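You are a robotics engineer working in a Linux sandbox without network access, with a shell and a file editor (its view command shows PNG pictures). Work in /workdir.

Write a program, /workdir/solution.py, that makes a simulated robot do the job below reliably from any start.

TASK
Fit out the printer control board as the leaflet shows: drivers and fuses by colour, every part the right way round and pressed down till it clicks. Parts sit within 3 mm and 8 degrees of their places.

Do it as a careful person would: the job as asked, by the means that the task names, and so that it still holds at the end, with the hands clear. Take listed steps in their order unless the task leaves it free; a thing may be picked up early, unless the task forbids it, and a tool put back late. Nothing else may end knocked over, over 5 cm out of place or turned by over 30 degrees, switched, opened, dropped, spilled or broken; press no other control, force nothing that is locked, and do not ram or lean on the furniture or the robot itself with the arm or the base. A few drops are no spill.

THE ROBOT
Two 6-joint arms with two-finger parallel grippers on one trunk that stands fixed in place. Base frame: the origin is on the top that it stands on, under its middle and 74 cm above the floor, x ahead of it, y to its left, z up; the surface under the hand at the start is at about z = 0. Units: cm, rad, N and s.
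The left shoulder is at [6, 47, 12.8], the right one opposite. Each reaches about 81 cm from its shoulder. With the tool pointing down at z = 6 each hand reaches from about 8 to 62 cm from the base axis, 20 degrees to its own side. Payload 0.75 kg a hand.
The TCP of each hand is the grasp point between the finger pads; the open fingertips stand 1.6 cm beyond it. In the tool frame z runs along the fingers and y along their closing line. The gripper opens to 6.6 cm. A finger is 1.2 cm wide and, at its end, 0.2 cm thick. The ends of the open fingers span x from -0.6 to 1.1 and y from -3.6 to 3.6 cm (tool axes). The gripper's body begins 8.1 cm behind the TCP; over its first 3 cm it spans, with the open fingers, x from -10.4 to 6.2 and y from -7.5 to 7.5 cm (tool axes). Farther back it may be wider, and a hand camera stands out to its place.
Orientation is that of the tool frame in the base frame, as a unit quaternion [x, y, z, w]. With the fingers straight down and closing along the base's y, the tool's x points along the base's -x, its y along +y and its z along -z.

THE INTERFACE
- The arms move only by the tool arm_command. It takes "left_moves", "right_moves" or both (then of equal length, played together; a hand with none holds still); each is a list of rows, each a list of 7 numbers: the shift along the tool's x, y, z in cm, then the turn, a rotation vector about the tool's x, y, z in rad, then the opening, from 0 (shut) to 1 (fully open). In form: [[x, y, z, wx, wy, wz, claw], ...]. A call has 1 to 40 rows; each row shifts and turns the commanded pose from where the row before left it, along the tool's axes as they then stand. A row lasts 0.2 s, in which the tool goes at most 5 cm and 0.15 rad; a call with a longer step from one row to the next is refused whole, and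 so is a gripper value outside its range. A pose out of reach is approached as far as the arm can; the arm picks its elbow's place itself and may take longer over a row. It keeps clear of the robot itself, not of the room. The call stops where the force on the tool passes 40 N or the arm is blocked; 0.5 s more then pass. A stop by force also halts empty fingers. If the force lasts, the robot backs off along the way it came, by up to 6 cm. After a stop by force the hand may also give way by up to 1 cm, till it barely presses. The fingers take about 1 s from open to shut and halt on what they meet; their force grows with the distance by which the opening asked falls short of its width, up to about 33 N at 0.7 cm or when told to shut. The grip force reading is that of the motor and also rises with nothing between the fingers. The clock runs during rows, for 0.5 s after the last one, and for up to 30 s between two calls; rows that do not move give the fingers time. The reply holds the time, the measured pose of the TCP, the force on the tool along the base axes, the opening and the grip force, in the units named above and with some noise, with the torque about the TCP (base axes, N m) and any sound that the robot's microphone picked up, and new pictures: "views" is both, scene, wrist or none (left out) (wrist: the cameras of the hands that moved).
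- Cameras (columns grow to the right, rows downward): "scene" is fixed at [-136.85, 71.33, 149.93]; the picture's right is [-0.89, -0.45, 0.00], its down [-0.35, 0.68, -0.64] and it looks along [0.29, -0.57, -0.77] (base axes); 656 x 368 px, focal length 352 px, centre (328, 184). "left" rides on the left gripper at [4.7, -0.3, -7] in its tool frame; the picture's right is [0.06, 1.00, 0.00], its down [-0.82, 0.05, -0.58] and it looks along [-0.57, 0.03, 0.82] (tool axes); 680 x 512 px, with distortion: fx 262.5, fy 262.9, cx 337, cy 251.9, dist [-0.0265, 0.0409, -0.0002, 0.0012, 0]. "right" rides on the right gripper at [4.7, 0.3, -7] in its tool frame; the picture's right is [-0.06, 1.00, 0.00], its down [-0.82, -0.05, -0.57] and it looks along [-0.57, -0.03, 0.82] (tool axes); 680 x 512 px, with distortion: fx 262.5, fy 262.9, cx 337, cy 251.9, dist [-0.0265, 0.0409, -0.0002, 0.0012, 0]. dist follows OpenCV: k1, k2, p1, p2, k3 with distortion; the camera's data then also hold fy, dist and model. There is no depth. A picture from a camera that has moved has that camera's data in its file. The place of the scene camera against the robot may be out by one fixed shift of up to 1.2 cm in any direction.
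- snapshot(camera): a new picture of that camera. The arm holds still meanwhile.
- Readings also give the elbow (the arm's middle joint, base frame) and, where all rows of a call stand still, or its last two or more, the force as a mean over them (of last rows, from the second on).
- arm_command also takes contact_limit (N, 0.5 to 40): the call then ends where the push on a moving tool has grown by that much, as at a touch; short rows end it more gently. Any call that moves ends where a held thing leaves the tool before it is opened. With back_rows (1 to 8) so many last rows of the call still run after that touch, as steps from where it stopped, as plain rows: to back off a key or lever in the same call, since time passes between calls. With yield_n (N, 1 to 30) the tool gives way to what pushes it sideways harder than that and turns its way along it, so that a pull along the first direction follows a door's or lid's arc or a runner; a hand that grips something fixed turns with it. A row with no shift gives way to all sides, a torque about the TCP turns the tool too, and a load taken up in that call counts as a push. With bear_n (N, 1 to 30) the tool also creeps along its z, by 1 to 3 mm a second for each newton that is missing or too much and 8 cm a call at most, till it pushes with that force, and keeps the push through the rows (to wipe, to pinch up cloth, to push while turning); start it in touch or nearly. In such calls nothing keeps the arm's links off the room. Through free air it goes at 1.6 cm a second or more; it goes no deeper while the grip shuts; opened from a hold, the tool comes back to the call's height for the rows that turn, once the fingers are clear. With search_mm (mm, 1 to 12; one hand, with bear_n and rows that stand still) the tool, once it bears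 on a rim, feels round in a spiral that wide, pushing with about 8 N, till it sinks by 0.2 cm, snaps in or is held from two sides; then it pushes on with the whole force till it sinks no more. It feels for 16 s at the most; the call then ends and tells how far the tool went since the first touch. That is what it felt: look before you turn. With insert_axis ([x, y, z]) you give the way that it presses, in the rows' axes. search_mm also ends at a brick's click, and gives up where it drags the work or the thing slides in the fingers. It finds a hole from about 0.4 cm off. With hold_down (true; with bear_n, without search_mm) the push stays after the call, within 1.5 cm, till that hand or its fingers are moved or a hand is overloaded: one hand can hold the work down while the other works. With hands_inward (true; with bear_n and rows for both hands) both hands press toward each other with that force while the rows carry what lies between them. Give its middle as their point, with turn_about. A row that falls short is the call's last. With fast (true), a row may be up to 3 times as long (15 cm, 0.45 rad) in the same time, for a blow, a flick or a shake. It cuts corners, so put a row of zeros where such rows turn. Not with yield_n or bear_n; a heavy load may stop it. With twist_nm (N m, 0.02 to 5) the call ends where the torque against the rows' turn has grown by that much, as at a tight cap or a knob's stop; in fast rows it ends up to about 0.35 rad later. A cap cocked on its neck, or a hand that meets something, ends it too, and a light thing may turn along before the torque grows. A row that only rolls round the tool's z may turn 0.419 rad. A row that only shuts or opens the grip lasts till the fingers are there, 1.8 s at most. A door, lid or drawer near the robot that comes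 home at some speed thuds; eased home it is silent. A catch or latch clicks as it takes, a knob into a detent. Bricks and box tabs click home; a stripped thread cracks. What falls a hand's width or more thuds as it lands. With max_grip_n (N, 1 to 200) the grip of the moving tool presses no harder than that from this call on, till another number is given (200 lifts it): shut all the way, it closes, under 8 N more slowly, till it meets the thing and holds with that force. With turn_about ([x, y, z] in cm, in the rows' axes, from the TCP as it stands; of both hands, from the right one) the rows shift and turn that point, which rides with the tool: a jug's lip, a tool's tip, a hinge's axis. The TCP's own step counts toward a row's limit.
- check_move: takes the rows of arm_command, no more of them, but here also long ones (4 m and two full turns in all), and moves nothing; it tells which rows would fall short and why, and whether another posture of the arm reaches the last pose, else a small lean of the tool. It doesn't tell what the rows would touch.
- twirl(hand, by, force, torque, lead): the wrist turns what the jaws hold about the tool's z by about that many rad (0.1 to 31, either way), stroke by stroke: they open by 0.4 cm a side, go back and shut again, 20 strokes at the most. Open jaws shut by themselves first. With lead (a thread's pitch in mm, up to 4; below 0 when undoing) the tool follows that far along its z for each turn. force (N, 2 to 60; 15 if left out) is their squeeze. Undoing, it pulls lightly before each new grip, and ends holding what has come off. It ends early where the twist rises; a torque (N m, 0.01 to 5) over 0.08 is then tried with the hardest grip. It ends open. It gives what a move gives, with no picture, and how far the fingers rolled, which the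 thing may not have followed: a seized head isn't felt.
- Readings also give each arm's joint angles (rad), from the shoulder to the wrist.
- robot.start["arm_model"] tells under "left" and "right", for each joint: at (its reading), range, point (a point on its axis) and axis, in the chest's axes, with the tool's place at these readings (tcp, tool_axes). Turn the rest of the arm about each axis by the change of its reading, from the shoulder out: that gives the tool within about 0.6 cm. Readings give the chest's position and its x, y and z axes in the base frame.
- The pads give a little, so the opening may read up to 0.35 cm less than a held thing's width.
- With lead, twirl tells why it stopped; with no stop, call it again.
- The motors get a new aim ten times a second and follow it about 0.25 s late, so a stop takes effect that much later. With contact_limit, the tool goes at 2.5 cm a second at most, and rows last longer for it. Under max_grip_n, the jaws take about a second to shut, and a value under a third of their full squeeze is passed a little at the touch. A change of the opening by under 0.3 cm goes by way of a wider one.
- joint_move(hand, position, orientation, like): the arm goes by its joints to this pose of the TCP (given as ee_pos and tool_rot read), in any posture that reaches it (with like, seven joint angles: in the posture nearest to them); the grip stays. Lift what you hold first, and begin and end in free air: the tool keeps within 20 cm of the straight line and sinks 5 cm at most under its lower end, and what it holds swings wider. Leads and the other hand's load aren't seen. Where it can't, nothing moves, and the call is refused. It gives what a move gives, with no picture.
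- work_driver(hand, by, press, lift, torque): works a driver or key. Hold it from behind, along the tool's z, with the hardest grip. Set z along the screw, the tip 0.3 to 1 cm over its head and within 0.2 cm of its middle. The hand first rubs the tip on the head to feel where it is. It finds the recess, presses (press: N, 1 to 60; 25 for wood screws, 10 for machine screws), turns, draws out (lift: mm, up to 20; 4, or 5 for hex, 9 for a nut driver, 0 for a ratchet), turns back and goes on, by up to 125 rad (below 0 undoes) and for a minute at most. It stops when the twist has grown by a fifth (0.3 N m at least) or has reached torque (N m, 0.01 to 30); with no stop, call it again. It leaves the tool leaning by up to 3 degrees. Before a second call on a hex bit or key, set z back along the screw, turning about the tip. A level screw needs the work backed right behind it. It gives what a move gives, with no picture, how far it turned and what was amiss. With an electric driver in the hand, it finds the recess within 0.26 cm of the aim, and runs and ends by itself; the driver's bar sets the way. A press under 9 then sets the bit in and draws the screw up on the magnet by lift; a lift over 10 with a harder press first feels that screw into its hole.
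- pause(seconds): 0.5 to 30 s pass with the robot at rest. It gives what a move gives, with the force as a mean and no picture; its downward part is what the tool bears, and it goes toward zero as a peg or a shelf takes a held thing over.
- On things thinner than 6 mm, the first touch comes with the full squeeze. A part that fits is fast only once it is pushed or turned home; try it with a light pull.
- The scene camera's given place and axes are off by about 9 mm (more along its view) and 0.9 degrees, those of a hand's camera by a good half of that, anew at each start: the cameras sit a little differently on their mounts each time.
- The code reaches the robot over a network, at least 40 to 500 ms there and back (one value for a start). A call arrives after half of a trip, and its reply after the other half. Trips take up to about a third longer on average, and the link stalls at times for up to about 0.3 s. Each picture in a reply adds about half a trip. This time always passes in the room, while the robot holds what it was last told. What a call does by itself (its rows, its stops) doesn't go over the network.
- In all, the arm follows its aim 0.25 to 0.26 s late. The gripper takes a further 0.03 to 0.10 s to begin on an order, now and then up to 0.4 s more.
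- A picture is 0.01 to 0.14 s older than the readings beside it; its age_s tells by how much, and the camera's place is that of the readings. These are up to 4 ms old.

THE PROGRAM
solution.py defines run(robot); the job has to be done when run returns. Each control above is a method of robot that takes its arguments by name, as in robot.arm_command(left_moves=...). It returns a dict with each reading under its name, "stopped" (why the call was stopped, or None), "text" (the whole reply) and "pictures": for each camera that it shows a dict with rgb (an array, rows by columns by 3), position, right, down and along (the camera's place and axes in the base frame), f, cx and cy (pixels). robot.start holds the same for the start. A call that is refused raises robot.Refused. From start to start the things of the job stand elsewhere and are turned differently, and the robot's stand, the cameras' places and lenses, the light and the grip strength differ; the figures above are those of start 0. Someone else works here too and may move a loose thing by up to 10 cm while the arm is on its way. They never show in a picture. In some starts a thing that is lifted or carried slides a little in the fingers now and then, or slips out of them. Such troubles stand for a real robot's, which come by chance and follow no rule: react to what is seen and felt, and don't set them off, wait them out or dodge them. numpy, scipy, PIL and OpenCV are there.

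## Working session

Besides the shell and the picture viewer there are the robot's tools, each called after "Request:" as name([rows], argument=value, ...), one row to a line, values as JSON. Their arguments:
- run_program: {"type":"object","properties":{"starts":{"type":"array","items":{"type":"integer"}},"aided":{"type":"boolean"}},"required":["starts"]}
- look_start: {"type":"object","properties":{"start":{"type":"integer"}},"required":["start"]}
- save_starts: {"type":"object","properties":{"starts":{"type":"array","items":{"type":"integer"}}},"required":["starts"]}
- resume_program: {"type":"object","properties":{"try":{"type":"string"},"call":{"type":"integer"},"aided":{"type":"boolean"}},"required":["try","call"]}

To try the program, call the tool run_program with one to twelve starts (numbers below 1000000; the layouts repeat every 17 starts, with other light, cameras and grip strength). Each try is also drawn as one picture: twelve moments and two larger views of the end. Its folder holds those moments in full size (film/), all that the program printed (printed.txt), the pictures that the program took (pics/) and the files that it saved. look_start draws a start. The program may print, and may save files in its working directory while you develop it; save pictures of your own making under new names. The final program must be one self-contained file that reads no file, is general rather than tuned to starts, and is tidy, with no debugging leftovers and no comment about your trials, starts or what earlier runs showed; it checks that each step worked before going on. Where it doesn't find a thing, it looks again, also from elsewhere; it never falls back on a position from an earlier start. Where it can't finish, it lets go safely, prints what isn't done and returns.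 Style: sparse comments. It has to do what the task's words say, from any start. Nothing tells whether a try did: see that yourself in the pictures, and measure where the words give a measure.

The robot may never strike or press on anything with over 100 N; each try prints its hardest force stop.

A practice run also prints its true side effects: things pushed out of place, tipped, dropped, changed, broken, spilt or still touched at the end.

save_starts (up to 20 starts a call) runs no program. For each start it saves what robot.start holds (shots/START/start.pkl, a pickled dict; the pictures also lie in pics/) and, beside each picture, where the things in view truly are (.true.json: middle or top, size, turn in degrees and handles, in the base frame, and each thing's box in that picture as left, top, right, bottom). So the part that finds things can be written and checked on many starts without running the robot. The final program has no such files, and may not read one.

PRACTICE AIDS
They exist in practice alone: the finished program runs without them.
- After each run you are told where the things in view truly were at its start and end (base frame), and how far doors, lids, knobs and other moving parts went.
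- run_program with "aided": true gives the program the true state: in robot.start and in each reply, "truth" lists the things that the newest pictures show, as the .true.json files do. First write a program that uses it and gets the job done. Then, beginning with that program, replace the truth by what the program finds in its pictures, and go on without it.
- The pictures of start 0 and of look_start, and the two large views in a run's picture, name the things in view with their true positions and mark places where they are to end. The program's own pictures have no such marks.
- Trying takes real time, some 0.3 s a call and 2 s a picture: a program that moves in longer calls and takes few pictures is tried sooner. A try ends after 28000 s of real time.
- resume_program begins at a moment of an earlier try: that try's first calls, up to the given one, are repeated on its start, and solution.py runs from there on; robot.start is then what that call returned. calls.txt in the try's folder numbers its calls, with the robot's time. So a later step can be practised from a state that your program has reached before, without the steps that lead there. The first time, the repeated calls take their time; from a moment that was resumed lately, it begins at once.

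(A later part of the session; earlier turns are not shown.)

```bash
cd /workdir; cat src/b_models.py src/h_plan.py; cat dev/summ.py
```

```text
from a_geom import *

# ---------------------------------------------------------------- colours, with the mat scaled to MAT

MAT = np.array([140, 160, 150], np.float32)
# hue and its range in degrees, least and most saturation, least and most brightness
COLOURS = {
    "pink": (342, 7, 0.2, 0.55, 70, 280), "red": (2, 5, 0.33, 1, 45, 270), "orange": (25, 5, 0.55, 1, 70, 280),
    "brown": (26, 6, 0.2, 0.8, 35, 170), "yellow": (51, 5, 0.45, 1, 55, 280), "green": (132, 5, 0.35, 0.8, 55, 230),
    "teal": (180, 5, 0.42, 0.85, 45, 220), "blue": (218, 7, 0.38, 1, 35, 230), "purple": (262, 9, 0.3, 0.75, 45, 220),
    "gold": (42, 10, 0.3, 0.9, 40, 260), "white": (0, 180, 0, 0.08, 75, 290), "metal": (0, 180, 0, 0.14, 45, 290),
    "black": (0, 180, 0, 0.2, 0, 75), "grey": (215, 30, 0.04, 0.22, 20, 135), "hole": (0, 180, 0, 1, 0, 70),
    "copper": (40, 25, 0, 0.8, 10, 150), "tin": (45, 60, 0, 0.1, 70, 290), "steel": (0, 180, 0, 0.15, 20, 330),
    "mat": (152, 10, 0.1, 0.16, 100, 210), "tray": (211, 12, 0.08, 0.16, 65, 150), "lacquer": (148, 8, 0.1, 0.7, 40, 130),
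    "mirror": (0, 180, 0, 1, 0, 290),
}


def nearest_shade(rgb, limits):
    """For rows of pixels, the nearest colours within the limits of a named colour."""
    hue, spread, pale, deep, dark, light = np.array(limits, np.float32).T
    h, s, v = cv2.split(cv2.cvtColor(np.maximum(rgb, 0.01, dtype=np.float32), cv2.COLOR_RGB2HSV))
    off = (h - hue + 180) % 360 - 180
    kept = np.clip(off, -spread, spread)
    saturation = np.clip(s * np.cos((off - kept) * DEG), pale, deep)
    value = np.clip(v * (2 - s) / (2 - saturation), dark, light)
    return cv2.cvtColor(cv2.merge([(hue + kept) % 360, saturation, value]), cv2.COLOR_HSV2RGB)


def likeness(rgb, colour):
    miss = ((rgb - nearest_shade(rgb, COLOURS[colour])) ** 2).sum(2)
    high, low = rgb.max(2), rgb.min(2)
    if COLOURS[colour][2] < 0.1:
        return np.exp(-miss / 72)
    return np.exp(-miss / (2 * (2.5 + 0.06 * (high - low)) ** 2)) * np.clip((high - low - 10) / 12, 0, 1)


# ---------------------------------------------------------------- the board (x right, y back, z from the table)

PCB = 1.5
DRIVER_X = {"purple": -7.5, "red": -4.2, "yellow": -0.9, "pink": 2.4}
FUSE_X = {"brown": 0.6, "red": 3.1, "blue": 5.6}


def board_socket(x, y, w, d, height, paint, wall=0.18):
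    return socket(x, y, w, d, PCB, PCB + height, paint, wall)


SOCKETS = {
    **{f"{colour} driver": Shape([board_socket(x + dx, 3.4, 0.478, 2.255, 0.6, paint, 0.13)
                                  for dx, paint in ((-0.635, "white"), (0.635, colour))])
       for colour, x in DRIVER_X.items()},
    **{f"{colour} fuse": Shape([board_socket(x, -3.8, 0.61, 1.945, 0.66, colour, 0.165)])
       for colour, x in FUSE_X.items()},
    "radio": Shape([board_socket(7.2, 3.6, 1.41, 0.86, 0.6, "yellow")]),
    "wide plug": Shape([board_socket(-7.2, -4, 3.29, 1.18, 0.81, "green")]),
    "narrow plug": Shape([board_socket(-2.8, -4, 1.77, 1.17, 0.81, "green")]),
    "relay": Shape([board_socket(8.4, -3.6, 1.3, 1.8, 0.72, "orange", 0.19)]),
    "stick": Shape([board_socket(-7.6, -0.2, 1.66, 0.87, 1.02, "metal", 0.16)]),
    "card": Shape([board_socket(7.0, 0, 2.88, 0.62, 1.2, "metal", 0.16)]),
}
CHIPS = [Shape([block(-1, -0.3, 1.6, 1.6, PCB, PCB + 0.09, "black")])] + [
    Shape([block(x + dx, -0.85, 0.63, 0.69, PCB, PCB + 0.19, "black") for dx in (0, 1)]) for x in (-4.88, 2.93)]
CAPACITORS = Shape([block(x + 1.72, 4.5, 0.6, 0.6, PCB, PCB + 0.7, "mirror") for x in DRIVER_X.values()])
FITTINGS = [*SOCKETS.values(), *CHIPS, CAPACITORS]
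PLATE = Shape([block(0, 0, 22, 14, 0, 0.7, "mirror"), block(0, 0, 20, 12.4, 0.7, PCB, "lacquer")])

# ---------------------------------------------------------------- the parts, upright on z = 0 with the board's axes


def driver(colour):
    pins = [block(x, y, 0.07, 0.07, 0, 0.59, "gold") for x in (-0.635, 0.635) for y in np.linspace(-0.89, 0.89, 8)]
    heads = [block(x, 0, 0.256, 2.03, 0.59, 0.855, paint + " head") for x, paint in ((-0.635, "white"), (0.635, colour))]
    card = block(0, 0, 1.54, 2.03, 0.855, 0.985, colour) + top_mark(-0.585, 0, 0.37, 2.03, 0.985, "white")
    return pins + heads + [card, block(0, 0, 0.57, 0.57, 0.985, 1.06, "black"),
                           block(0, -0.79, 0.22, 0.22, 0.985, 1.06, "metal")]


def heat_sink():
    fins = [block(0.3 * k, 0, 0.108, 1.36, 0.59, 1.6, "blue" if abs(k) == 3 else "blue fin") for k in range(-3, 4)]
    lips = [block(x, 0, 0.17, 1.36, 0, 0.3, "blue") for x in (-0.87, 0.87)]
    return fins + lips + [block(0, 0, 1.91, 1.36, 0.3, 0.59, "blue base")]


def radio():
    card = block(0, 0, 2.58, 1.57, 0.82, 0.97, "black") + top_mark(0.95, 0, 0.5, 1.3, 0.97, "copper")
    can = block(-0.37, 0, 1.69, 1.28, 0.97, 1.46, "mirror can") + top_mark(-0.37, 0, 1.69, 1.28, 1.46, "tin")
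    return [block(0, 0, 1, 0.5, 0, 0.82, "mirror"), card, can]


def fuse(colour):
    body = rounded(0, 0, 0.48, 1.88, 0.63, 1.86, colour, 0.03)
    for y, w, d in ((0, 0.32, 0.7), (-0.7, 0.16, 0.16), (0.7, 0.16, 0.16)):
        body += top_mark(0, y, w, d, 1.86, "metal label")
    return [body] + [block(0, y, 0.08, 0.47, 0, 0.63, "metal") for y in (-0.463, 0.463)]


def plug(poles):
    body = rounded(0, 0, 0.757 * poles, 1.29, 0.8, 2.27, "green", 0.03)
    for x in 0.765 * (np.arange(poles) - (poles - 1) / 2):
        body += top_mark(x, 0.143, 0.43, 0.49, 2.27, "hole") + front_mark(x, 1.52, 0.39, 0.39, -0.655, "metal")
    return [body, block(0, 0, 0.757 * poles - 0.24, 0.74, 0, 0.8, "green foot")]


def relay():
    blades = [block(x, y, 0.08, 0.36, 0, 0.72, "metal") for x in (-0.36, 0.36) for y in (-0.453, 0.453)]
    return blades + [rounded(0, 0, 1.54, 1.99, 0.72, 2.89, "orange", 0.04)]


def stick():
    body = rounded(0, 0, 1.66, 0.81, 1.27, 4.47, "teal", 0.08) + front_mark(0, 3.55, 0.83, 0.83, -0.405, "white")
    return [body, block(0, 0, 1.2, 0.45, 0, 1.27, "metal")]


def card():
    head = block(0, 0, 2.36, 0.2, 1.2, 3.19, "black") + front_mark(0, 2.29, 2.06, 1.53, -0.1, "white")
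    return [head, block(0, 0, 2.36, 0.2, 0, 1.2, "black foot")]


class Kind:
    """A sort of part; `depth` is how far it goes in, and a reversible one may go in either way round."""

    def __init__(self, name, solids, colour, depth, reversible=False):
        self.name, self.shape, self.colour, self.depth = name, Shape(solids), colour, depth
        self.telling = [colour] + {"radio": ["tin"], "card": ["white"]}.get(name, ["white"] * ("driver" in name))
        self.tint = 5 if colour == "brown" else 3 * (name.split()[-1] in ("driver", "plug", "radio"))
        self.good_fit = {"black": 0.6, "green": 2.0}.get(colour, 1.0)
        self.marked_in_front, self.ribbed = name.split()[-1] in ("plug", "stick", "card"), name == "heat sink"
        self.turns = [frame(R=rot(turn * Z)) for turn in (0, np.pi)[:1 + reversible]]
        lo, hi = max(self.shape.boxes, key=lambda box: norm(box[1] - box[0]))
        self.lookalikes = [frame((np.eye(3) - R) @ (lo + hi) / 2, R) for R in Rotation.create_group("O").as_matrix()
                           if abs(abs(R @ (hi - lo)) - (hi - lo)).max() < 0.5]

    def turn_between(self, A, B):
        return np.arccos(np.clip(max(((A @ turn)[:3, :3] * B[:3, :3]).sum() for turn in self.turns) / 2 - 0.5, -1, 1))


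KINDS = {kind.name: kind for kind in [
    *(Kind(f"{colour} driver", driver(colour), colour, 0.6) for colour in DRIVER_X),
    Kind("heat sink", heat_sink(), "blue", 0.3, True),
    Kind("radio", radio(), "black", 0.6),
    *(Kind(f"{colour} fuse", fuse(colour), colour, 0.65, True) for colour in FUSE_X),
    Kind("wide plug", plug(4), "green", 0.8),
    Kind("narrow plug", plug(2), "green", 0.8),
    Kind("relay", relay(), "orange", 0.72, True),
    Kind("stick", stick(), "teal", 1.1),
    Kind("card", card(), "black", 1.2),
]}
RIVALS = {"brown fuse": "relay", "red fuse": "red driver", "blue fuse": "heat sink", "narrow plug": "wide plug", "radio": "card"}


def holder(width, slots):
    return Shape([block(0, 0, width, 15.6, 0, 0.6, "tray")] + [socket(*slot, 0.6, 0.6 + h, "grey", 0.2) for *slot, h in slots])


HOLDERS = [
    holder(10.4, [(x + dx, y, 0.68, 2.4, 0.6) for x in (-2.4, 2.4) for dx in (-0.635, 0.635) for y in (-0.4, 5)]
           + [(2.8, -5.6, 1.8, 1, 1.1), (-2.6, -5.6, 2.95, 0.75, 1.2)]),
    holder(11.2, [(x, -5.8, 0.68, 2.05, 0.65) for x in (-3.7, 0, 3.7)]
           + [(-2.6, -0.2, 3.35, 1.25, 0.8), (3.4, -0.2, 1.85, 1.25, 0.8), (-2.8, 5.2, 1.45, 0.95, 0.6),
              (3, 5.2, 1.35, 1.85, 0.72)]),
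]
SLOTS = {"driver": [frame((x, y, 0.6)) for x in (-2.4, 2.4) for y in (-0.4, 5)], "stick": [frame((2.8, -5.6, 0.6))],
         "card": [frame((-2.6, -5.6, 0.6))]}
from g_scene import *

# ---------------------------------------------------------------- choosing a grasp


@functools.lru_cache
def grasps(kind):
    """Ways to hold a part, in families of one width and direction: (width, hands in the part's frame, costs)."""
    shape, families = kind.shape, []
    for axis in (0, 1):
        across, width = 1 - axis, float(shape.size[axis])
        outer = shape.boxes[shape.boxes[:, 1, axis] > shape.hi[axis] - 0.05]
        face = np.zeros((3600, 3))
        face[:, [across, 2]] = (np.indices((60, 60)).reshape(2, -1).T + 0.5) / 60
        face = (shape.lo + face * shape.size) * (1 - np.eye(3)[axis])
        inside = (outer[:, None, 0] < face) & (face < outer[:, None, 1])
        face = face[inside[..., [across, 2]].all(2).any(0)]
        for sign, tilt in itertools.product((1, -1), np.arange(-180, 180, 7.5) * DEG):
            closing = sign * np.eye(3)[axis]
            along = rot(tilt * closing) @ -Z
            R = np.c_[np.cross(closing, along), closing, along]
            x, _, z = (face @ R).T
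            tips = np.array([(x.mean() + side, 0, z.min() + depth) for side in (0, -0.25, 0.25, -0.5, 0.5)
                             for depth in (0.2, 0.27, 0.34, 0.42, 0.5, 0.6, 0.7, 0.8, 0.9, 1.05, 1.2, 1.5)])
            back, aside = tips[:, 2:] - z, x - tips[:, :1]
            touch = (back > 0) & (aside > -0.485 - 0.36 * back) & (aside < 0.485 + 0.2 * back)
            area = touch.sum(1) * shape.size[across] * shape.size[2] / 3600
            off_axis = abs(touch @ face[:, across]) / (touch.sum(1) + 1)
            costs = 1 / np.sqrt(np.minimum(area, 1.2) + 1e-3) + 1.5 * off_axis + 0.15 * back.max(1)
            costs += 2 * np.maximum(back.min(1) - 0.25, 0) + 0.3 * abs(tips[:, 0] - x.mean())
            order = [k for k in np.argsort(costs) if area[k] > 0.03]
            if order:
                families.append((width, np.array([frame(R @ tips[k], R) for k in order]), costs[order]))
    return families


def strain(arm, hand):
    """A cost for a slanted hand, a straight elbow or wrist, and joints near their ends; infinite out of reach."""
    slant = np.arccos(max(-1, min(-hand[2, 2], 1))) / DEG
    joints = arm.reach(hand, 0.05) if slant < 62 else None
    if joints is None or arm.reach(raised(hand, 3), 0.02) is None:
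        return np.inf
    straightness = np.exp((LIMITS[:, 0] - joints) / 0.25) @ (0, 0, 2, 0, 0.4, 0)
    return (slant / 42) ** 2 + straightness + 0.5 * np.exp(-abs(joints[:, None] - LIMITS) / 0.2).sum()


def roomy(space, hands, width):
    """For some hands close to each other, whether there is room for them, shut on a part."""
    balls = hand_balls(width)
    if space.room(hands[0], balls) < -1.5:
        return np.zeros(len(hands), bool)
    tips = (balls[balls[:, 2] > -0.5, :3] @ hands[:, :3, :3].mT + hands[:, None, :3, 3]).reshape(-1, 3)
    near = space.distances(tips[:1])[:, 0] < 5
    return space.distances(tips, near).min(0, initial=1).reshape(len(hands), -1).min(1) > 0.06


def squeeze(space, hand, width):
    """A cost for how tight it is where the open hand comes straight down, and the opening that suits best."""
    options = [(np.inf, width)]
    for play in (0.55, 0.35, 0.2):
        balls, room = hand_balls(width + 2 * play), 0.4
        for height in (0, 0.5, 1.2, 2.4):
            room = min(room, space.room(raised(hand, height), balls, 0.4))
            if room < 0.03:
                break
        else:
            options.append((0.1 / (room + 0.05) + 0.12 / play, width + 2 * play))
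            if room > 0.39:
                break
    return min(options)


# A part on the table is planned for as if this much higher, since the fingertips may graze the mat.
GRAZE = 0.1
NO_PLAN = SimpleNamespace(cost=np.inf)
COST = operator.attrgetter("cost")


def plan_moves(arms, kind, start, goals, space, failed=()):
    """For each goal, the cheapest arm and grasp that take a part there; grasps like those that failed cost more."""
    usable, plans = [], []
    for width, hands, costs in grasps(kind):
        if (start @ hands[0])[2, 2] < -0.45 and (fits := roomy(space, start @ hands, width)).any():
            costs = costs[fits] + sum(np.exp(-norm(gap(hands[0], grasp)[3:]) / 0.5) for grasp in failed)
            usable += [(arm, width, hands[fits], first + costs, {})
                       for arm in arms if (first := strain(arm, start @ hands[fits][0])) < np.inf]
    for goal in goals:
        best = NO_PLAN
        seconds = [strain(arm, goal @ hands[0]) for arm, _, hands, *_ in usable]
        for second, (arm, width, hands, costs, taking) in sorted(zip(seconds, usable), key=lambda each: each[0] + each[1][3][0]):
            for k in np.flatnonzero(roomy(space, goal @ hands, width))[:16] if second + costs[0] + 0.9 < best.cost else ():
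                if k not in taking and second + costs[k] + 0.9 < best.cost:
                    taking[k] = squeeze(space, start @ hands[k], width)
                if k in taking and (cost := second + costs[k] + taking[k][0]) + 0.45 < best.cost:
                    leaving, loose = squeeze(space, goal @ hands[k], width)
                    if cost + leaving < best.cost and strain(arm, start @ hands[k]) + strain(arm, goal @ hands[k]) < np.inf:
                        best = SimpleNamespace(cost=cost + leaving, arm=arm, grasp=hands[k], width=width,
                                               wide=taking[k][1], loose=loose, goal=goal)
        plans.append(best)
    return plans


def stopovers(kind, spots):
    """Poses in which a part rests on the table, each with a cost for how easily it would tip."""
    for up in UPS[:6]:
        heights = kind.shape.vertices @ up
        slender = np.ptp(heights) / sorted(np.ptp(kind.shape.vertices[heights < heights.min() + 0.16], axis=0) + 0.01)[1]
        if slender < 3.5:
            for spot, R in itertools.product(spots, [lying(up, yaw) for yaw in YAWS]):
                yield 0.3 * slender, frame(spot + (np.ptp(heights) / 2 + GRAZE) * Z - R @ kind.shape.middle, R)


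def plan_stopover(arms, kind, start, seats, space, spots, failed):
    """The move to the pose on the table from which, even if it lands askew, a part gets best to its seat."""
    costs, poses = zip(*stopovers(kind, spots))
    onward = np.min([list(map(COST, plan_moves(arms, kind, seat, poses, space))) for seat in seats], 0)
    askew = grey_dilation(np.minimum(onward, 30).reshape(-1, len(YAWS)), (1, 3), mode="wrap").ravel()
    plans = plan_moves(arms, kind, start, poses, space, failed)
    costs = [0.5 * plan.cost + cost + 9 * (norm(gap(pose, start)) < 0.7) for plan, cost, pose in zip(plans, costs, poses)]
    best = np.argmin(costs + np.minimum(onward, 30) + 0.1 * askew)
    return plans[best], onward[best]


# ---------------------------------------------------------------- freeing a part that is stuck

BACK = frame(-8 * Z)


def plan_pull(arms, kind, start, holder, pose, boxes, failed):
    """A grasp on a part in a holder, with the pose in which the other, shut hand keeps the holder from tipping up."""
    def leverage(spot):
        return min((holder.hi[k] + sign * spot[k]) / max(holder.hi[k] + sign * point[k], 0.1) for k in (0, 1) for sign in (1, -1))

    def possible(hand):
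        in_reach = strain(helper, hand) + strain(helper, hand @ BACK) < np.inf and helper.reach(hand @ BACK)[0] < 1.4
        return in_reach and space.room(raised(hand, 0.4), hand_balls(0)) > 0.15

    arm, helper = sorted(arms, key=lambda arm: norm(arm.shoulder - start[:3, 3]))
    point, space, steps = (inv(pose) @ start)[:3, 3], Space(boxes), np.arange(-7, 7.1)
    away = np.arctan2(*(start[:3, 3] - helper.shoulder)[1::-1])
    turns = [facing(away + yaw * DEG, lean * DEG) @ rot(roll * DEG * Z)
             for lean in (-45, -35) for yaw in (0, -25, 25) for roll in range(0, 360, 45)]
    spots = [np.array([x, y, 0.6]) for x in steps for y in steps if abs(x) < holder.hi[0] - 1 and norm((x, y) - point[:2]) > 3]
    for spot in sorted(spots, key=leverage, reverse=True)[:25]:
        hands = filter(possible, (frame(carry(pose, spot), R) for R in turns))
        for hand in sorted(hands, key=lambda hand: (carry(hand, BODY[:, :3]) @ rot(away * Z)[:, 0]).max())[:1]:
            taken = Space(boxes + hand_boxes(raised(hand, 0.5), 0) + hand_boxes(raised(hand, 1.5), 0))
            plan = plan_moves([arm], kind, start, [raised(start, 1)], taken, failed)[0]
            if plan.cost < 9:
                plan.helper, plan.holding = helper, hand
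                return plan
    return NO_PLAN


def over_pcb(points):
    return (abs(points[..., :2]) < PLATE.boxes[1, 1, :2] + 0.1).all(-1)


def way_off(outline, fingers, space):
    """The cost and the steps of the way that slides points of a part and of the fingers off the PCB."""
    pivot, step = outline.mean(0) * (1, 1, 0), 0.125
    cells = np.dstack(np.meshgrid(np.arange(-14, 14, step), np.arange(-10, 10, step), 0, indexing="ij")) + pivot % step
    points, yaws = np.vstack([outline, fingers]) - pivot, np.arange(-5, 6) * 15 * DEG
    rooms = {z: space.distances(cells.reshape(-1, 3) + z * Z).min(0).reshape(cells.shape[:2]) for z in set(points[:, 2].round(2))}
    tolls, free = [], []
    for turned in (points @ rot(-yaw * Z) for yaw in yaws):
        room = np.min([np.roll(rooms[z], -np.rint(point[:2] / step).astype(int), (0, 1))
                       for point, z in zip(turned, points[:, 2].round(2))], 0)
        tolls.append(step * (1 + (0.25 / np.maximum(room + 0.05, 0.02)) ** 2))
        free.append(~np.any([over_pcb(cells + point) for point in turned[:len(outline)]], 0))
    (columns, rows), tolls = cells.shape[:2], np.ravel(tolls)
    lengths = {1: 1, rows: 1, rows - 1: 1.4, rows + 1: 1.4, rows * columns: 2}
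    graph = diags([(tolls[k:] + tolls[:-k]) / 2 * length for k, length in lengths.items()], list(lengths), format="csr")
    costs, onward, _ = dijkstra(graph, False, np.flatnonzero(free), True, min_only=True)
    nodes = [len(yaws) // 2 * rows * columns + norm(cells - pivot, axis=2).argmin()]
    while onward[nodes[-1]] >= 0:
        nodes.append(onward[nodes[-1]])
    return costs[nodes[0]], [frame(cells[i, j], rot(yaws[k] * Z)) @ frame(-pivot)
                             for k, i, j in zip(*np.unravel_index(nodes, np.shape(free)))]


def plan_slide(arms, kind, start, board, space, fittings, failed):
    """The arm, the upright grasp on a part's top and the hand's way that bring the part off the board."""
    shape, best = kind.shape, NO_PLAN
    top = shape.boxes[shape.boxes[:, 1, 2] > shape.hi[2] - 0.45]
    lo, hi = top[:, 0].min(0), top[:, 1].max(0)
    corners = carry(inv(board) @ start, ring(*shape.middle[:2], *shape.size[:2], 0)) * (1, 1, 0) + (PCB + 0.05) * Z
    outline = np.linspace(corners, np.roll(corners, 1, 0), 6, endpoint=False).reshape(-1, 3)
    lowest = max(lo[2], PCB - start[2, 3]) + 0.1
    for axis, height in itertools.product((0, 1), {max(min(lowest + up, hi[2] - 0.3), lowest) for up in (0, 0.25, 0.65)}):
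        width, closing = float(hi[axis] - lo[axis]), np.eye(3)[axis]
        hands = [frame((*(lo + hi)[:2] / 2, height), np.c_[np.cross(Z, sign * closing), sign * closing, -Z]) for sign in (1, -1)]
        if squeeze(space, start @ hands[0], width)[0] == np.inf:
            continue
        fingers = carry(inv(board) @ start @ hands[0], hand_balls(width)[:, :3])
        toll, steps = way_off(outline, fingers[fingers[:, 2] < 3], fittings)
        for arm, hand in itertools.product(arms, hands):
            way = [board @ step @ inv(board) @ start @ hand for step in steps]
            sideways = sum(abs((b - a)[:3, 3] @ a[:3, 0]) for a, b in zip(way, way[1:])) / (0.125 * len(way))
            taking, wide = squeeze(space, way[0], width)
            cost = 0.15 * toll + taking + 2 * sideways + 0.6 / (hi[2] - height) + max(strain(arm, each) for each in way)
            cost += sum(norm(gap(hand, grasp)) < 0.2 for grasp in failed) * 1.5
            best = min(best, SimpleNamespace(cost=cost, arm=arm, grasp=hand, width=width, wide=wide, loose=wide, way=way), key=COST)
    return best
import sys,re,glob,pickle,numpy as np
for d in sorted(glob.glob('/workdir/runs/%s*'%sys.argv[1])):
    L=pickle.load(open(d+'/slim.pkl','rb')); print('==',d.split('/')[-1],'L',int(d.split('start')[-1])%17); last=None; o=''
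    for l in open(d+'/out.txt'):
        w=l.split(); tag=w[1]
        m=re.match(r'\d+ \w+ ((?:sink )?\w+ (?:driver|fuse|plug)|radio|relay|stick|card)',l)
        if m and tag!='stock' and m[1]!=last: last=m[1]; o+='\n%4s %-12s'%(w[0],last.replace(' driver','D'))
        f=lambda k:re.search(k+r' (\[.*?\]|\S+)',l)[1]
        v=lambda k:np.array(f(k)[1:-1].split(),float)
        if tag=='exam': o+=' E'+f('B')[:-1]
        elif tag in('plan','stage','slide'): o+=' %s%s'%(tag,re.search(r'(left|right) (\S+)',l)[2][:-1])
        elif tag=='grip': o+=' g%.0f'%np.linalg.norm(v('off'))
        elif tag=='down': o+=' d%.0f/%.0f'%(np.linalg.norm(v('miss')[:2]),v('miss')[2])
        elif tag=='ramp': o+=' r'
        elif tag=='lever': o+=' L'+w[2]
        elif tag=='press': o+=' p'+w[2]
        elif tag=='heard': o+=' '+{'snap':'*','pop':'POP'}.get(w[2],w[2])
        elif tag=='done': o+=' OK'
        elif tag in('TROUBLE','STOP','AGAIN','home'): o+=' '+tag+('('+' '.join(w[-3:])+')' if tag=='TROUBLE' else '')
    print(o[1:])
    T={}
    for e in L:
        for t in e.get('truth') or []:
            if re.search('motor driver|fuse$|plug|relay|radio|memory|sink',t['name']) and (t['name']!='heat sink' or t['centre'][2]>2.9 and t['centre'][2]<3.4): T[t['name']+(str(round(t['centre'][1]/1.65)) if t['name']=='heat sink' else '')]=t
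    print('final',' '.join('%s z%.1f T%d;'%(k.replace(' motor','').replace(' terminal','').replace('memory ','').replace('heat ',''),t['centre'][2],t['tilt']) for k,t in T.items() if t['tilt']>1))
```

```bash
cd /workdir; sed -n 1,50p src/i_bench.py; sed -n 268,290p src/d_arm.py; cat dev/only.py; cat tmp/q6.py; cat tmp/q8.py; cat runs/034*/out.txt | cut -c1-200 | head -70
```

```text
from h_plan import *

# ---------------------------------------------------------------- what is known of the bench, and looking at it

TABLE = (np.eye(4), (-50, -99, -5), (99, 99, 0), "mat")
ROBOT = [(np.eye(4), (-9, -5.5, 0), (5.5, 5.5, 40), "mat")] + [
    (on_table(6, y, yaw * DEG), (-radius, -0.42 * radius, 0), (radius, 0.42 * radius, top), "black")
    for y in (-47, 47) for radius, top in ((7.5, 18), (10.5, 2)) for yaw in (0, 45, 90, 135)]
SURE = 1.9
LOOKOUTS = {"left": [(37, 28), (37, 17), (37, 6), (17, 6), (17, 17), (19, 26)],
            "right": [(37, -42), (37, -31), (37, -20), (37, -9), (16, -9), (14, -20), (16, -29), (24, -41)]}
# Close looks: how the hand leans, and where the top of the part is in the hand's frame.
STANCES = [(-15, (0.5, 0, 2.2)), (0, (-1.5, 0, 2.4)), (0, (0.5, 0, 4.5)), (18, (-0.5, 0, 3)), (-30, (0.5, 0, 4)),
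           (35, (0, 0, 4))]


class Trouble(Exception):
    """A step that did not work."""


class Part:
    def __init__(self, name, kind, seat, base=None):
        self.name, self.kind, self.seat, self.base = name, kind, seat, base
        self.pose = self.held = None
        self.seen = self.fitted = self.clicked = self.pressed = self.cleared = False
        self.grip = self.searches = self.offers = 0
        self.failed, self.leads, self.not_at, self.trouble = [], [], [], "not reached"

    @property
    def middle(self):
        return carry(self.pose, self.kind.shape.middle)

    def loosen(self):
        self.fitted, self.clicked, self.cleared, self.pressed = False, False, False, True

    def doubt(self, lead):
        return -lead.promise * 0.6 ** sum(norm((lead.middle - point)[:2]) < 1.5 for point in self.not_at)

    def mistaken_for(self, other):
        """Whether this part has only been guessed at, in the place that is now taken to be another's."""
        placed = isinstance(other, Part) and other.held is None and self.pose is not None and other.pose is not None
        return placed and not self.seen and norm((self.middle - other.middle)[:2]) < 1.5

    def box(self):
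        margin = 0.15 * (self.held is not None)
        return self.pose, self.kind.shape.lo - margin, self.kind.shape.hi + margin, self.kind.colour


def parts_in_order():
    """The leaflet's steps."""
        for tip, root in (finger(OPEN, side, (0, 2.5)) for side in (-1, 1)):
            for a, b, count in ((tip[3], root[3], 14), (tip[2], tip[0], 10), (tip[0], root[0], 14)):
                outline += list(np.linspace(a, b, count)[1:-1])

        def drawn(errors):
            return views[0].project(carry(inv(self.lens(errors)), np.array(outline))).T[::-1]

        def misses(errors):
            return map_coordinates(distance, 3 * drawn(errors) + 1, float, 1, "nearest") / 0.5

        for turn in range(16):
            prior = np.diag(SPREAD ** -2 * np.r_[[1] * 9, [1e4 if turn < 8 else 1] * 3, 1, 1])
            miss, J = misses(self.errors), slopes_of(misses, self.errors)
            weighted = J.T / np.sqrt(1 + miss ** 2)
            self.certainty = weighted @ J + prior
            self.errors = self.errors - np.linalg.solve(self.certainty, weighted @ miss + prior @ self.errors)
        self.guess = self.errors
        steepness = np.median(map_coordinates(3 * np.hypot(*np.gradient(fine)), 3 * drawn(self.errors) + 1, order=1))
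        self.blur = float(np.clip(0.4 / steepness, 0.6, 2))
        for view in views:
            self.develop(view)
TAB={0: {'purple motor driver': [31.4, 22.4], 'red motor driver': [42.1, -1.6], 'yellow motor driver': [42.4, 23.0], 'pink motor driver': [30.6, 6.0], 'blue fuse': [27.0, -15.3], 'red fuse': [12.4, -20.6], 'relay': [13.2, -11.4], 'brown fuse': [11.3, -23.5]}, 1: {'purple motor driver': [30.5, 22.0], 'red motor driver': [39.2, 16.2], 'yellow motor driver': [38.0, 24.1], 'red fuse': [22.4, -36.9], 'relay': [33.3, -10.2], 'pink motor driver': [21.4, 7.1], 'blue fuse': [15.3, -21.7], 'brown fuse': [3.2, -19.5]}, 2: {'purple motor driver': [24.4, 25.9], 'red motor driver': [38.0, 2.2], 'yellow motor driver': [38.5, 17.6], 'pink motor driver': [26.3, 13.6], 'brown fuse': [25.2, -17.1], 'blue fuse': [25.3, -0.7], 'relay': [36.3, -7.2], 'red fuse': [3.4, -16.3]}, 3: {'purple motor driver': [25.8, 19.8], 'red motor driver': [28.9, 10.5], 'yellow motor driver': [33.4, 16.6], 'pink motor driver': [24.8, 4.9], 'relay': [35.3, -37.5], 'red fuse': [18.2, -29.7], 'blue fuse': [12.5, -17.3]}, 4: {'purple motor driver': [25.9, 24.8], 'red motor driver': [41.1, 0.1], 'yellow motor driver': [36.2, 25.2], 'pink motor driver': [31.3, 13.6], 'relay': [18.1, 5.3], 'brown fuse': [17.3, -23.6], 'red fuse': [12.2, -17.2], 'blue fuse': [9.4, -11.8]}, 5: {'purple motor driver': [26.0, 18.3], 'yellow motor driver': [43.7, 16.7], 'pink motor driver': [30.3, 9.8], 'blue fuse': [26.7, -9.6], 'relay': [22.7, -6.1], 'red motor driver': [46.4, 1.1], 'brown fuse': [18.0, -5.0], 'red fuse': [12.3, -18.1]}, 6: {'purple motor driver': [34.0, 7.1], 'red motor driver': [39.9, -8.7], 'yellow motor driver': [37.5, 11.8], 'pink motor driver': [29.5, 2.9], 'brown fuse': [21.5, -37.8], 'red fuse': [37.0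, -42.7], 'relay': [41.1, -15.4], 'blue fuse': [4.1, -15.8]}, 7: {'purple motor driver': [17.6, 21.3], 'red motor driver': [24.2, 13.8], 'yellow motor driver': [36.9, 24.8], 'blue fuse': [19.8, -7.7], 'relay': [30.1, -35.0], 'pink motor driver': [13.6, 16.4], 'brown fuse': [15.6, -15.3], 'red fuse': [14.3, -27.4]}, 8: {'purple motor driver': [38.2, 25.2], 'red motor driver': [42.2, 7.1], 'yellow motor driver': [39.6, 13.4], 'pink motor driver': [27.0, 8.7], 'brown fuse': [27.2, -2.7], 'relay': [36.5, 3.3], 'red fuse': [6.9, -8.0], 'blue fuse': [10.4, -13.3]}, 9: {'purple motor driver': [28.1, 16.3], 'red motor driver': [32.0, 11.0], 'yellow motor driver': [28.9, 24.8], 'pink motor driver': [22.2, 8.9], 'relay': [39.4, -34.8], 'red fuse': [19.4, -33.9], 'blue fuse': [7.5, -7.8], 'brown fuse': [7.0, -14.5]}, 10: {'purple motor driver': [36.9, 22.9], 'red motor driver': [41.6, 0.2], 'yellow motor driver': [33.7, 20.4], 'pink motor driver': [25.5, 15.9], 'relay': [35.0, -14.6], 'red fuse': [7.4, -21.8], 'blue fuse': [19.7, -26.1], 'brown fuse': [7.0, -9.9]}, 11: {'purple motor driver': [25.9, 17.2], 'red motor driver': [40.2, 9.8], 'yellow motor driver': [26.2, 24.6], 'pink motor driver': [25.7, 12.4], 'relay': [37.5, -5.8], 'brown fuse': [18.8, -27.9], 'red fuse': [12.9, -33.0], 'blue fuse': [11.2, -8.7]}, 12: {'purple motor driver': [28.1, 21.0], 'red motor driver': [42.5, 5.3], 'yellow motor driver': [35.2, 15.0], 'pink motor driver': [20.5, 13.9], 'brown fuse': [26.4, -32.3], 'relay': [14.9, -17.3], 'red fuse': [3.3, -22.9], 'blue fuse': [12.1, -11.4]}, 13: {'purple motor driver': [32.5, 21.1], 'red motor driver': [27.3, 17.4], 'yellow motor driver': [45.5, 21.8], 'pink motor driver': [32.2, 12.8], 'red fuse': [24.6, -32.6], 'relay': [34.0, -35.8], 'brown fuse': [8.0, -22.3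], 'blue fuse': [6.5, -6.1]}, 14: {'red motor driver': [39.9, 9.7], 'yellow motor driver': [23.4, 23.9], 'brown fuse': [22.7, -23.4], 'pink motor driver': [21.1, 10.3], 'red fuse': [16.2, -36.2], 'blue fuse': [6.6, -16.8], 'relay': [13.4, -29.2], 'purple motor driver': [16.9, 20.0]}, 15: {'purple motor driver': [32.3, 15.5], 'red motor driver': [41.9, -2.6], 'yellow motor driver': [40.4, 6.6], 'pink motor driver': [20.5, 10.2], 'brown fuse': [28.7, -13.4], 'red fuse': [27.2, -26.3], 'blue fuse': [24.0, -10.8], 'relay': [15.4, -34.3]}, 16: {'red motor driver': [31.7, 13.6], 'yellow motor driver': [35.1, 18.0], 'pink motor driver': [35.2, 4.9], 'blue fuse': [21.6, -21.5], 'relay': [22.3, -13.9], 'purple motor driver': [10.0, 17.2], 'brown fuse': [7.7, -19.8], 'red fuse': [16.1, -26.6]}}
W={0: ['pink driver', 'brown'], 1: ['pink driver', 'narrow', 'relay'], 2: ['blue fuse', 'brown'], 5: ['radio', 'blue fuse', 'relay'], 7: ['blue fuse'], 8: ['brown'], 9: [], 11: ['brown'], 12: ['radio', 'pink driver'], 13: ['radio'], 14: ['yellow driver', 'purple driver'], 15: ['purple driver'], 16: ['narrow', 'relay']}
def wanted(part):
    T=[t for e in LOG[:24] for t in e.get('truth') or []]
    n=max(TAB,key=lambda n:sum(t['name'] in TAB[n] and norm(np.subtract(t['centre'][:2],TAB[n][t['name']]))<0.3 for t in T))
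    return any(w in part.name for w in W[n])
import sys; sys.path.insert(0,'/workdir/dev')
from replay import *
import builtins; builtins.say=lambda *a,**k:None
f=lambda v:'['+' '.join('%.1f'%x for x in v)+']'
for d in sorted(glob.glob('/workdir/runs/03[123]*')):
    R=Run(d+'/slim.pkl'); L=R.L
    for i,n in R.tagged('home'):
        if 'sink' not in n['name']: continue
        j=max(k for k in range(i) if L[k]['call']=='joint_move'); side=L[j]['args']['hand']; a=R.arms[side]
        top=n['pose']@frame(KINDS['heat sink'].shape.hi[2]*Z)
        k=max(k for k in range(j) if L[k].get('truth')); t=truth_at(L,k,KINDS['heat sink'],top[:3,3]); dr=truth_at(L,k,KINDS[n['name'].split('the ')[1]],top[:3,3])
        if not L[i].get('heard'): continue
        s='%s %s %s n%d d%s y%d T%d|'%(d[-11:-8]+d[-2:],n['name'][17:20],side[0],i-j,f((np.array(t['centre'])-dr['centre'])*10).replace('.0',''),(t['yaw']-dr['yaw']+90)%180-90,t['tilt'])
        for k in (i-1,i):
            a.read(L[k]); s+=' '+f((a.hand()-top)[:3,3]*10)+f(L[k][side+'_force']).replace('.0','')
        print(s, 'yaw%d'%(heading(a.hand())/DEG),'l%d'%(np.arccos(-a.hand()[2,2])/DEG),'' if L[i]['heard']=='snap' else '<<<<'+L[i]['heard'])
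from replay import *
import sys
for spec in sys.argv[1:]:
    f,a,b,col=spec.split(':'); L=load('/workdir/runs/%s/slim.pkl'%f); last=None; print(spec)
    for i in range(int(a),int(b)):
        e=L[i]; T=e.get('truth') or []; d=[t for t in T if t['name'].startswith(col+' motor')]
        if not d: continue
        d=d[0]; k=min([t for t in T if 'sink' in t['name']],key=lambda t:norm(np.subtract(t['centre'],d['centre'])),default=d)
        s=(d['centre'],d['tilt'],d['yaw'],k['centre'],k['tilt'],k['yaw'],e.get('heard'))
        if s!=last: print(' ',i,*s)
        last=s
0 done purple driver
0 done red driver
0 done yellow driver
0 done pink driver
0 done sink purple driver
0 done sink red driver
0 done sink yellow driver
5 around  [27.1 -2.6 2.0] 0 [27.1 -2.6 3.1] 0 hand [0.1 0.3 15.1] F [-0.1 -0.6 1.7] w 2.50
6 near  [27.1 -2.6 2.0] 0 [27.1 -2.6 3.1] 0 hand [0.2 0.4 15.0] F [2.9 7.2 0.3] w 1.63
7 guide  [27.1 -2.6 2.0] 0 [27.1 -2.6 3.1] 0 hand [-0.4 0.2 10.7] F [-1.1 -3.1 3.4] w 1.63
8 heard snap
8 press 11 0.21 [-0.1 0.1] [1.3 2.8 12.5] True
8 pressed snap [27.1 -2.6 2.0] 1 [27.1 -2.6 3.1] 1 hand [-0.3 0.1 10.5] F [1.3 2.8 12.5] w 1.62
9 open  [27.1 -2.6 2.0] 0 [27.1 -2.6 3.1] 0 hand [-4.7 0.4 10.8] F [0.1 1.8 2.0] w 2.45
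14 grip  [27.1 -2.6 2.0] 0 [27.1 -2.6 3.1] 0 hand [-0.3 0.9 14.6] F [1.4 3.0 0.0] w 1.33
15 heard pop
15 pull6 pop [27.1 -2.6 2.4] 0 [27.1 -2.6 3.4] 0 hand [0.3 1.2 17.7] F [5.0 8.8 -6.8] w 1.33
16 back  [27.1 -2.6 2.2] 0 [27.1 -2.6 3.3] 0 hand [-0.5 0.7 16.4] F [1.5 2.7 4.6] w 1.33
17 open  [27.1 -2.6 2.2] 0 [27.1 -2.6 3.2] 0 hand [-0.7 0.3 15.1] F [-2.6 -3.2 -3.1] w 2.48
21 around  [27.1 -2.6 2.2] 0 [27.1 -2.6 3.2] 0 hand [0.5 0.2 14.4] F [4.5 10.1 -0.2] w 2.48
22 near  [27.1 -2.6 2.2] 0 [27.1 -2.6 3.2] 0 hand [0.5 0.3 14.4] F [0.7 2.2 -0.7] w 1.49
23 guide  [27.1 -2.6 2.1] 0 [27.1 -2.6 3.2] 0 hand [-0.0 1.0 12.0] F [-3.5 -7.0 2.7] w 1.49
24 heard snap
24 press 11 1.03 [0.2 0.7] [-2.0 -3.2 9.5] True
24 pressed snap [27.1 -2.6 2.0] 0 [27.1 -2.6 3.1] 0 hand [-0.3 0.4 11.0] F [-2.0 -3.2 9.5] w 1.49
25 open  [27.1 -2.6 2.0] 0 [27.1 -2.6 3.1] 0 hand [-1.0 0.8 11.1] F [-0.6 -0.5 -3.2] w 2.50
28 grip  [27.1 -2.6 2.0] 0 [27.1 -2.6 3.1] 0 hand [0.2 -0.6 14.0] F [1.7 1.1 -0.1] w 1.31
29 heard pop
29 pull6 pop [27.1 -2.6 2.0] 0 [27.1 -2.5 3.3] 0 hand [0.4 0.5 15.7] F [1.0 1.9 -5.1] w 1.31
30 pull12  [27.1 -2.6 2.0] 0 [27.2 -2.3 4.0] 1 hand [1.5 2.5 22.6] F [2.4 3.6 -6.0] w 1.31
31 back  [27.1 -2.6 2.0] 0 [27.2 -2.5 3.3] 0 hand [0.5 0.5 15.9] F [-2.3 -3.3 2.5] w 1.31
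32 open  [27.1 -2.6 2.0] 0 [27.1 -2.6 3.2] 0 hand [0.3 0.5 15.4] F [0.1 1.1 -2.9] w 2.51
33 around  [27.1 -2.6 2.0] 0 [27.1 -2.6 3.2] 0 hand [-0.7 -0.2 15.5] F [-7.4 -14.3 -1.1] w 2.51
34 near  [27.1 -2.6 2.0] 0 [27.1 -2.6 3.2] 0 hand [-0.7 -0.2 15.7] F [-2.0 -5.1 -2.3] w 1.51
35 guide  [27.1 -2.6 2.0] 0 [27.1 -2.6 3.2] 0 hand [-0.1 -0.1 11.1] F [0.7 1.6 5.9] w 1.51
36 press 11 0.11 [-0.0 -0.0] [0.3 0.1 11.3] False
37 press 17 0.12 [-0.0 -0.0] [4.3 7.0 19.3] False
38 press 23 0.10 [-0.0 0.1] [1.5 4.2 22.5] False
39 press 29 0.11 [0.0 0.1] [4.2 8.3 29.2] False
39 pressed  [27.1 -2.6 2.0] 0 [27.1 -2.6 3.2] 0 hand [-0.2 -0.2 10.9] F [4.2 8.3 29.2] w 1.51
40 open  [27.1 -2.6 2.0] 0 [27.1 -2.6 3.2] 0 hand [-3.9 -0.0 10.9] F [5.6 14.1 2.6] w 2.49
46 around  [27.1 0.7 2.0] 0 [27.1 0.7 3.1] 0 hand [-0.0 -0.6 15.2] F [0.5 1.2 2.1] w 2.52
47 near  [27.1 0.7 2.0] 0 [27.1 0.7 3.1] 0 hand [0.1 -1.1 16.3] F [-3.7 -10.1 -3.3] w 1.50
48 guide  [27.1 0.7 2.0] 0 [27.1 0.7 3.1] 0 hand [-0.5 -0.8 11.3] F [-3.8 -9.6 5.8] w 1.51
49 press 11 0.14 [-0.0 -0.0] [-0.7 -2.4 13.3] False
50 press 17 0.12 [-0.0 -0.1] [-2.2 -5.5 15.9] False
51 press 23 0.22 [0.1 0.1] [3.6 8.8 24.3] False
52 press 29 0.24 [0.0 0.1] [-2.0 -4.8 26.5] False
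52 pressed  [27.1 0.7 2.0] 0 [27.1 0.7 3.1] 0 hand [-0.5 -0.9 11.1] F [-2.0 -4.8 26.5] w 1.51
53 open  [27.1 0.7 2.0] 0 [27.1 0.7 3.1] 0 hand [-2.4 -0.8 11.6] F [-5.0 -9.3 -2.4] w 2.55
58 grip  [27.1 0.7 2.0] 0 [27.1 0.7 3.1] 0 hand [0.0 0.4 14.6] F [-0.6 -3.2 0.0] w 1.29
59 heard pop
59 pull6 pop [27.1 0.7 2.0] 0 [27.1 0.8 3.3] 0 hand [0.4 1.1 17.2] F [1.0 0.6 -7.2] w 1.29
60 back  [27.1 0.7 2.0] 0 [27.1 0.7 3.2] 0 hand [0.0 0.6 15.6] F [0.3 -1.5 2.5] w 1.29
61 open  [27.1 0.7 2.0] 0 [27.1 0.7 3.2] 0 hand [-0.0 0.6 15.6] F [0.4 1.1 -2.2] w 2.50
63 around  [27.1 0.7 2.0] 0 [27.1 0.7 3.2] 0 hand [0.2 0.2 15.8] F [-1.8 -4.1 -1.0] w 2.50
64 near  [27.1 0.7 2.0] 0 [27.1 0.7 3.2] 0 hand [-0.1 -0.8 15.8] F [-3.0 -8.0 -3.2] w 1.50
65 guide  [27.1 0.7 2.0] 0 [27.1 0.7 3.2] 0 hand [0.6 0.9 11.3] F [-4.1 -7.8 5.9] w 1.50
66 press 11 -0.00 [0.0 -0.0] [-0.8 -2.0 11.4] False
67 press 17 -0.04 [0.1 -0.0] [2.0 3.8 19.7] False
68 press 23 -0.04 [0.1 -0.0] [-0.5 -0.3 23.3] False
69 press 29 -0.04 [0.1 -0.0] [-6.4 -13.9 23.7] False
69 pressed  [27.1 0.7 2.0] 0 [27.1 0.7 3.2] 0 hand [0.5 0.9 11.3] F [-6.4 -13.9 23.7] w 1.50
70 open  [27.1 0.7 2.0] 0 [27.1 0.7 3.2] 0 hand [-1.0 0.7 11.7] F [-0.1 -1.0 -1.5] w 2.50
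```

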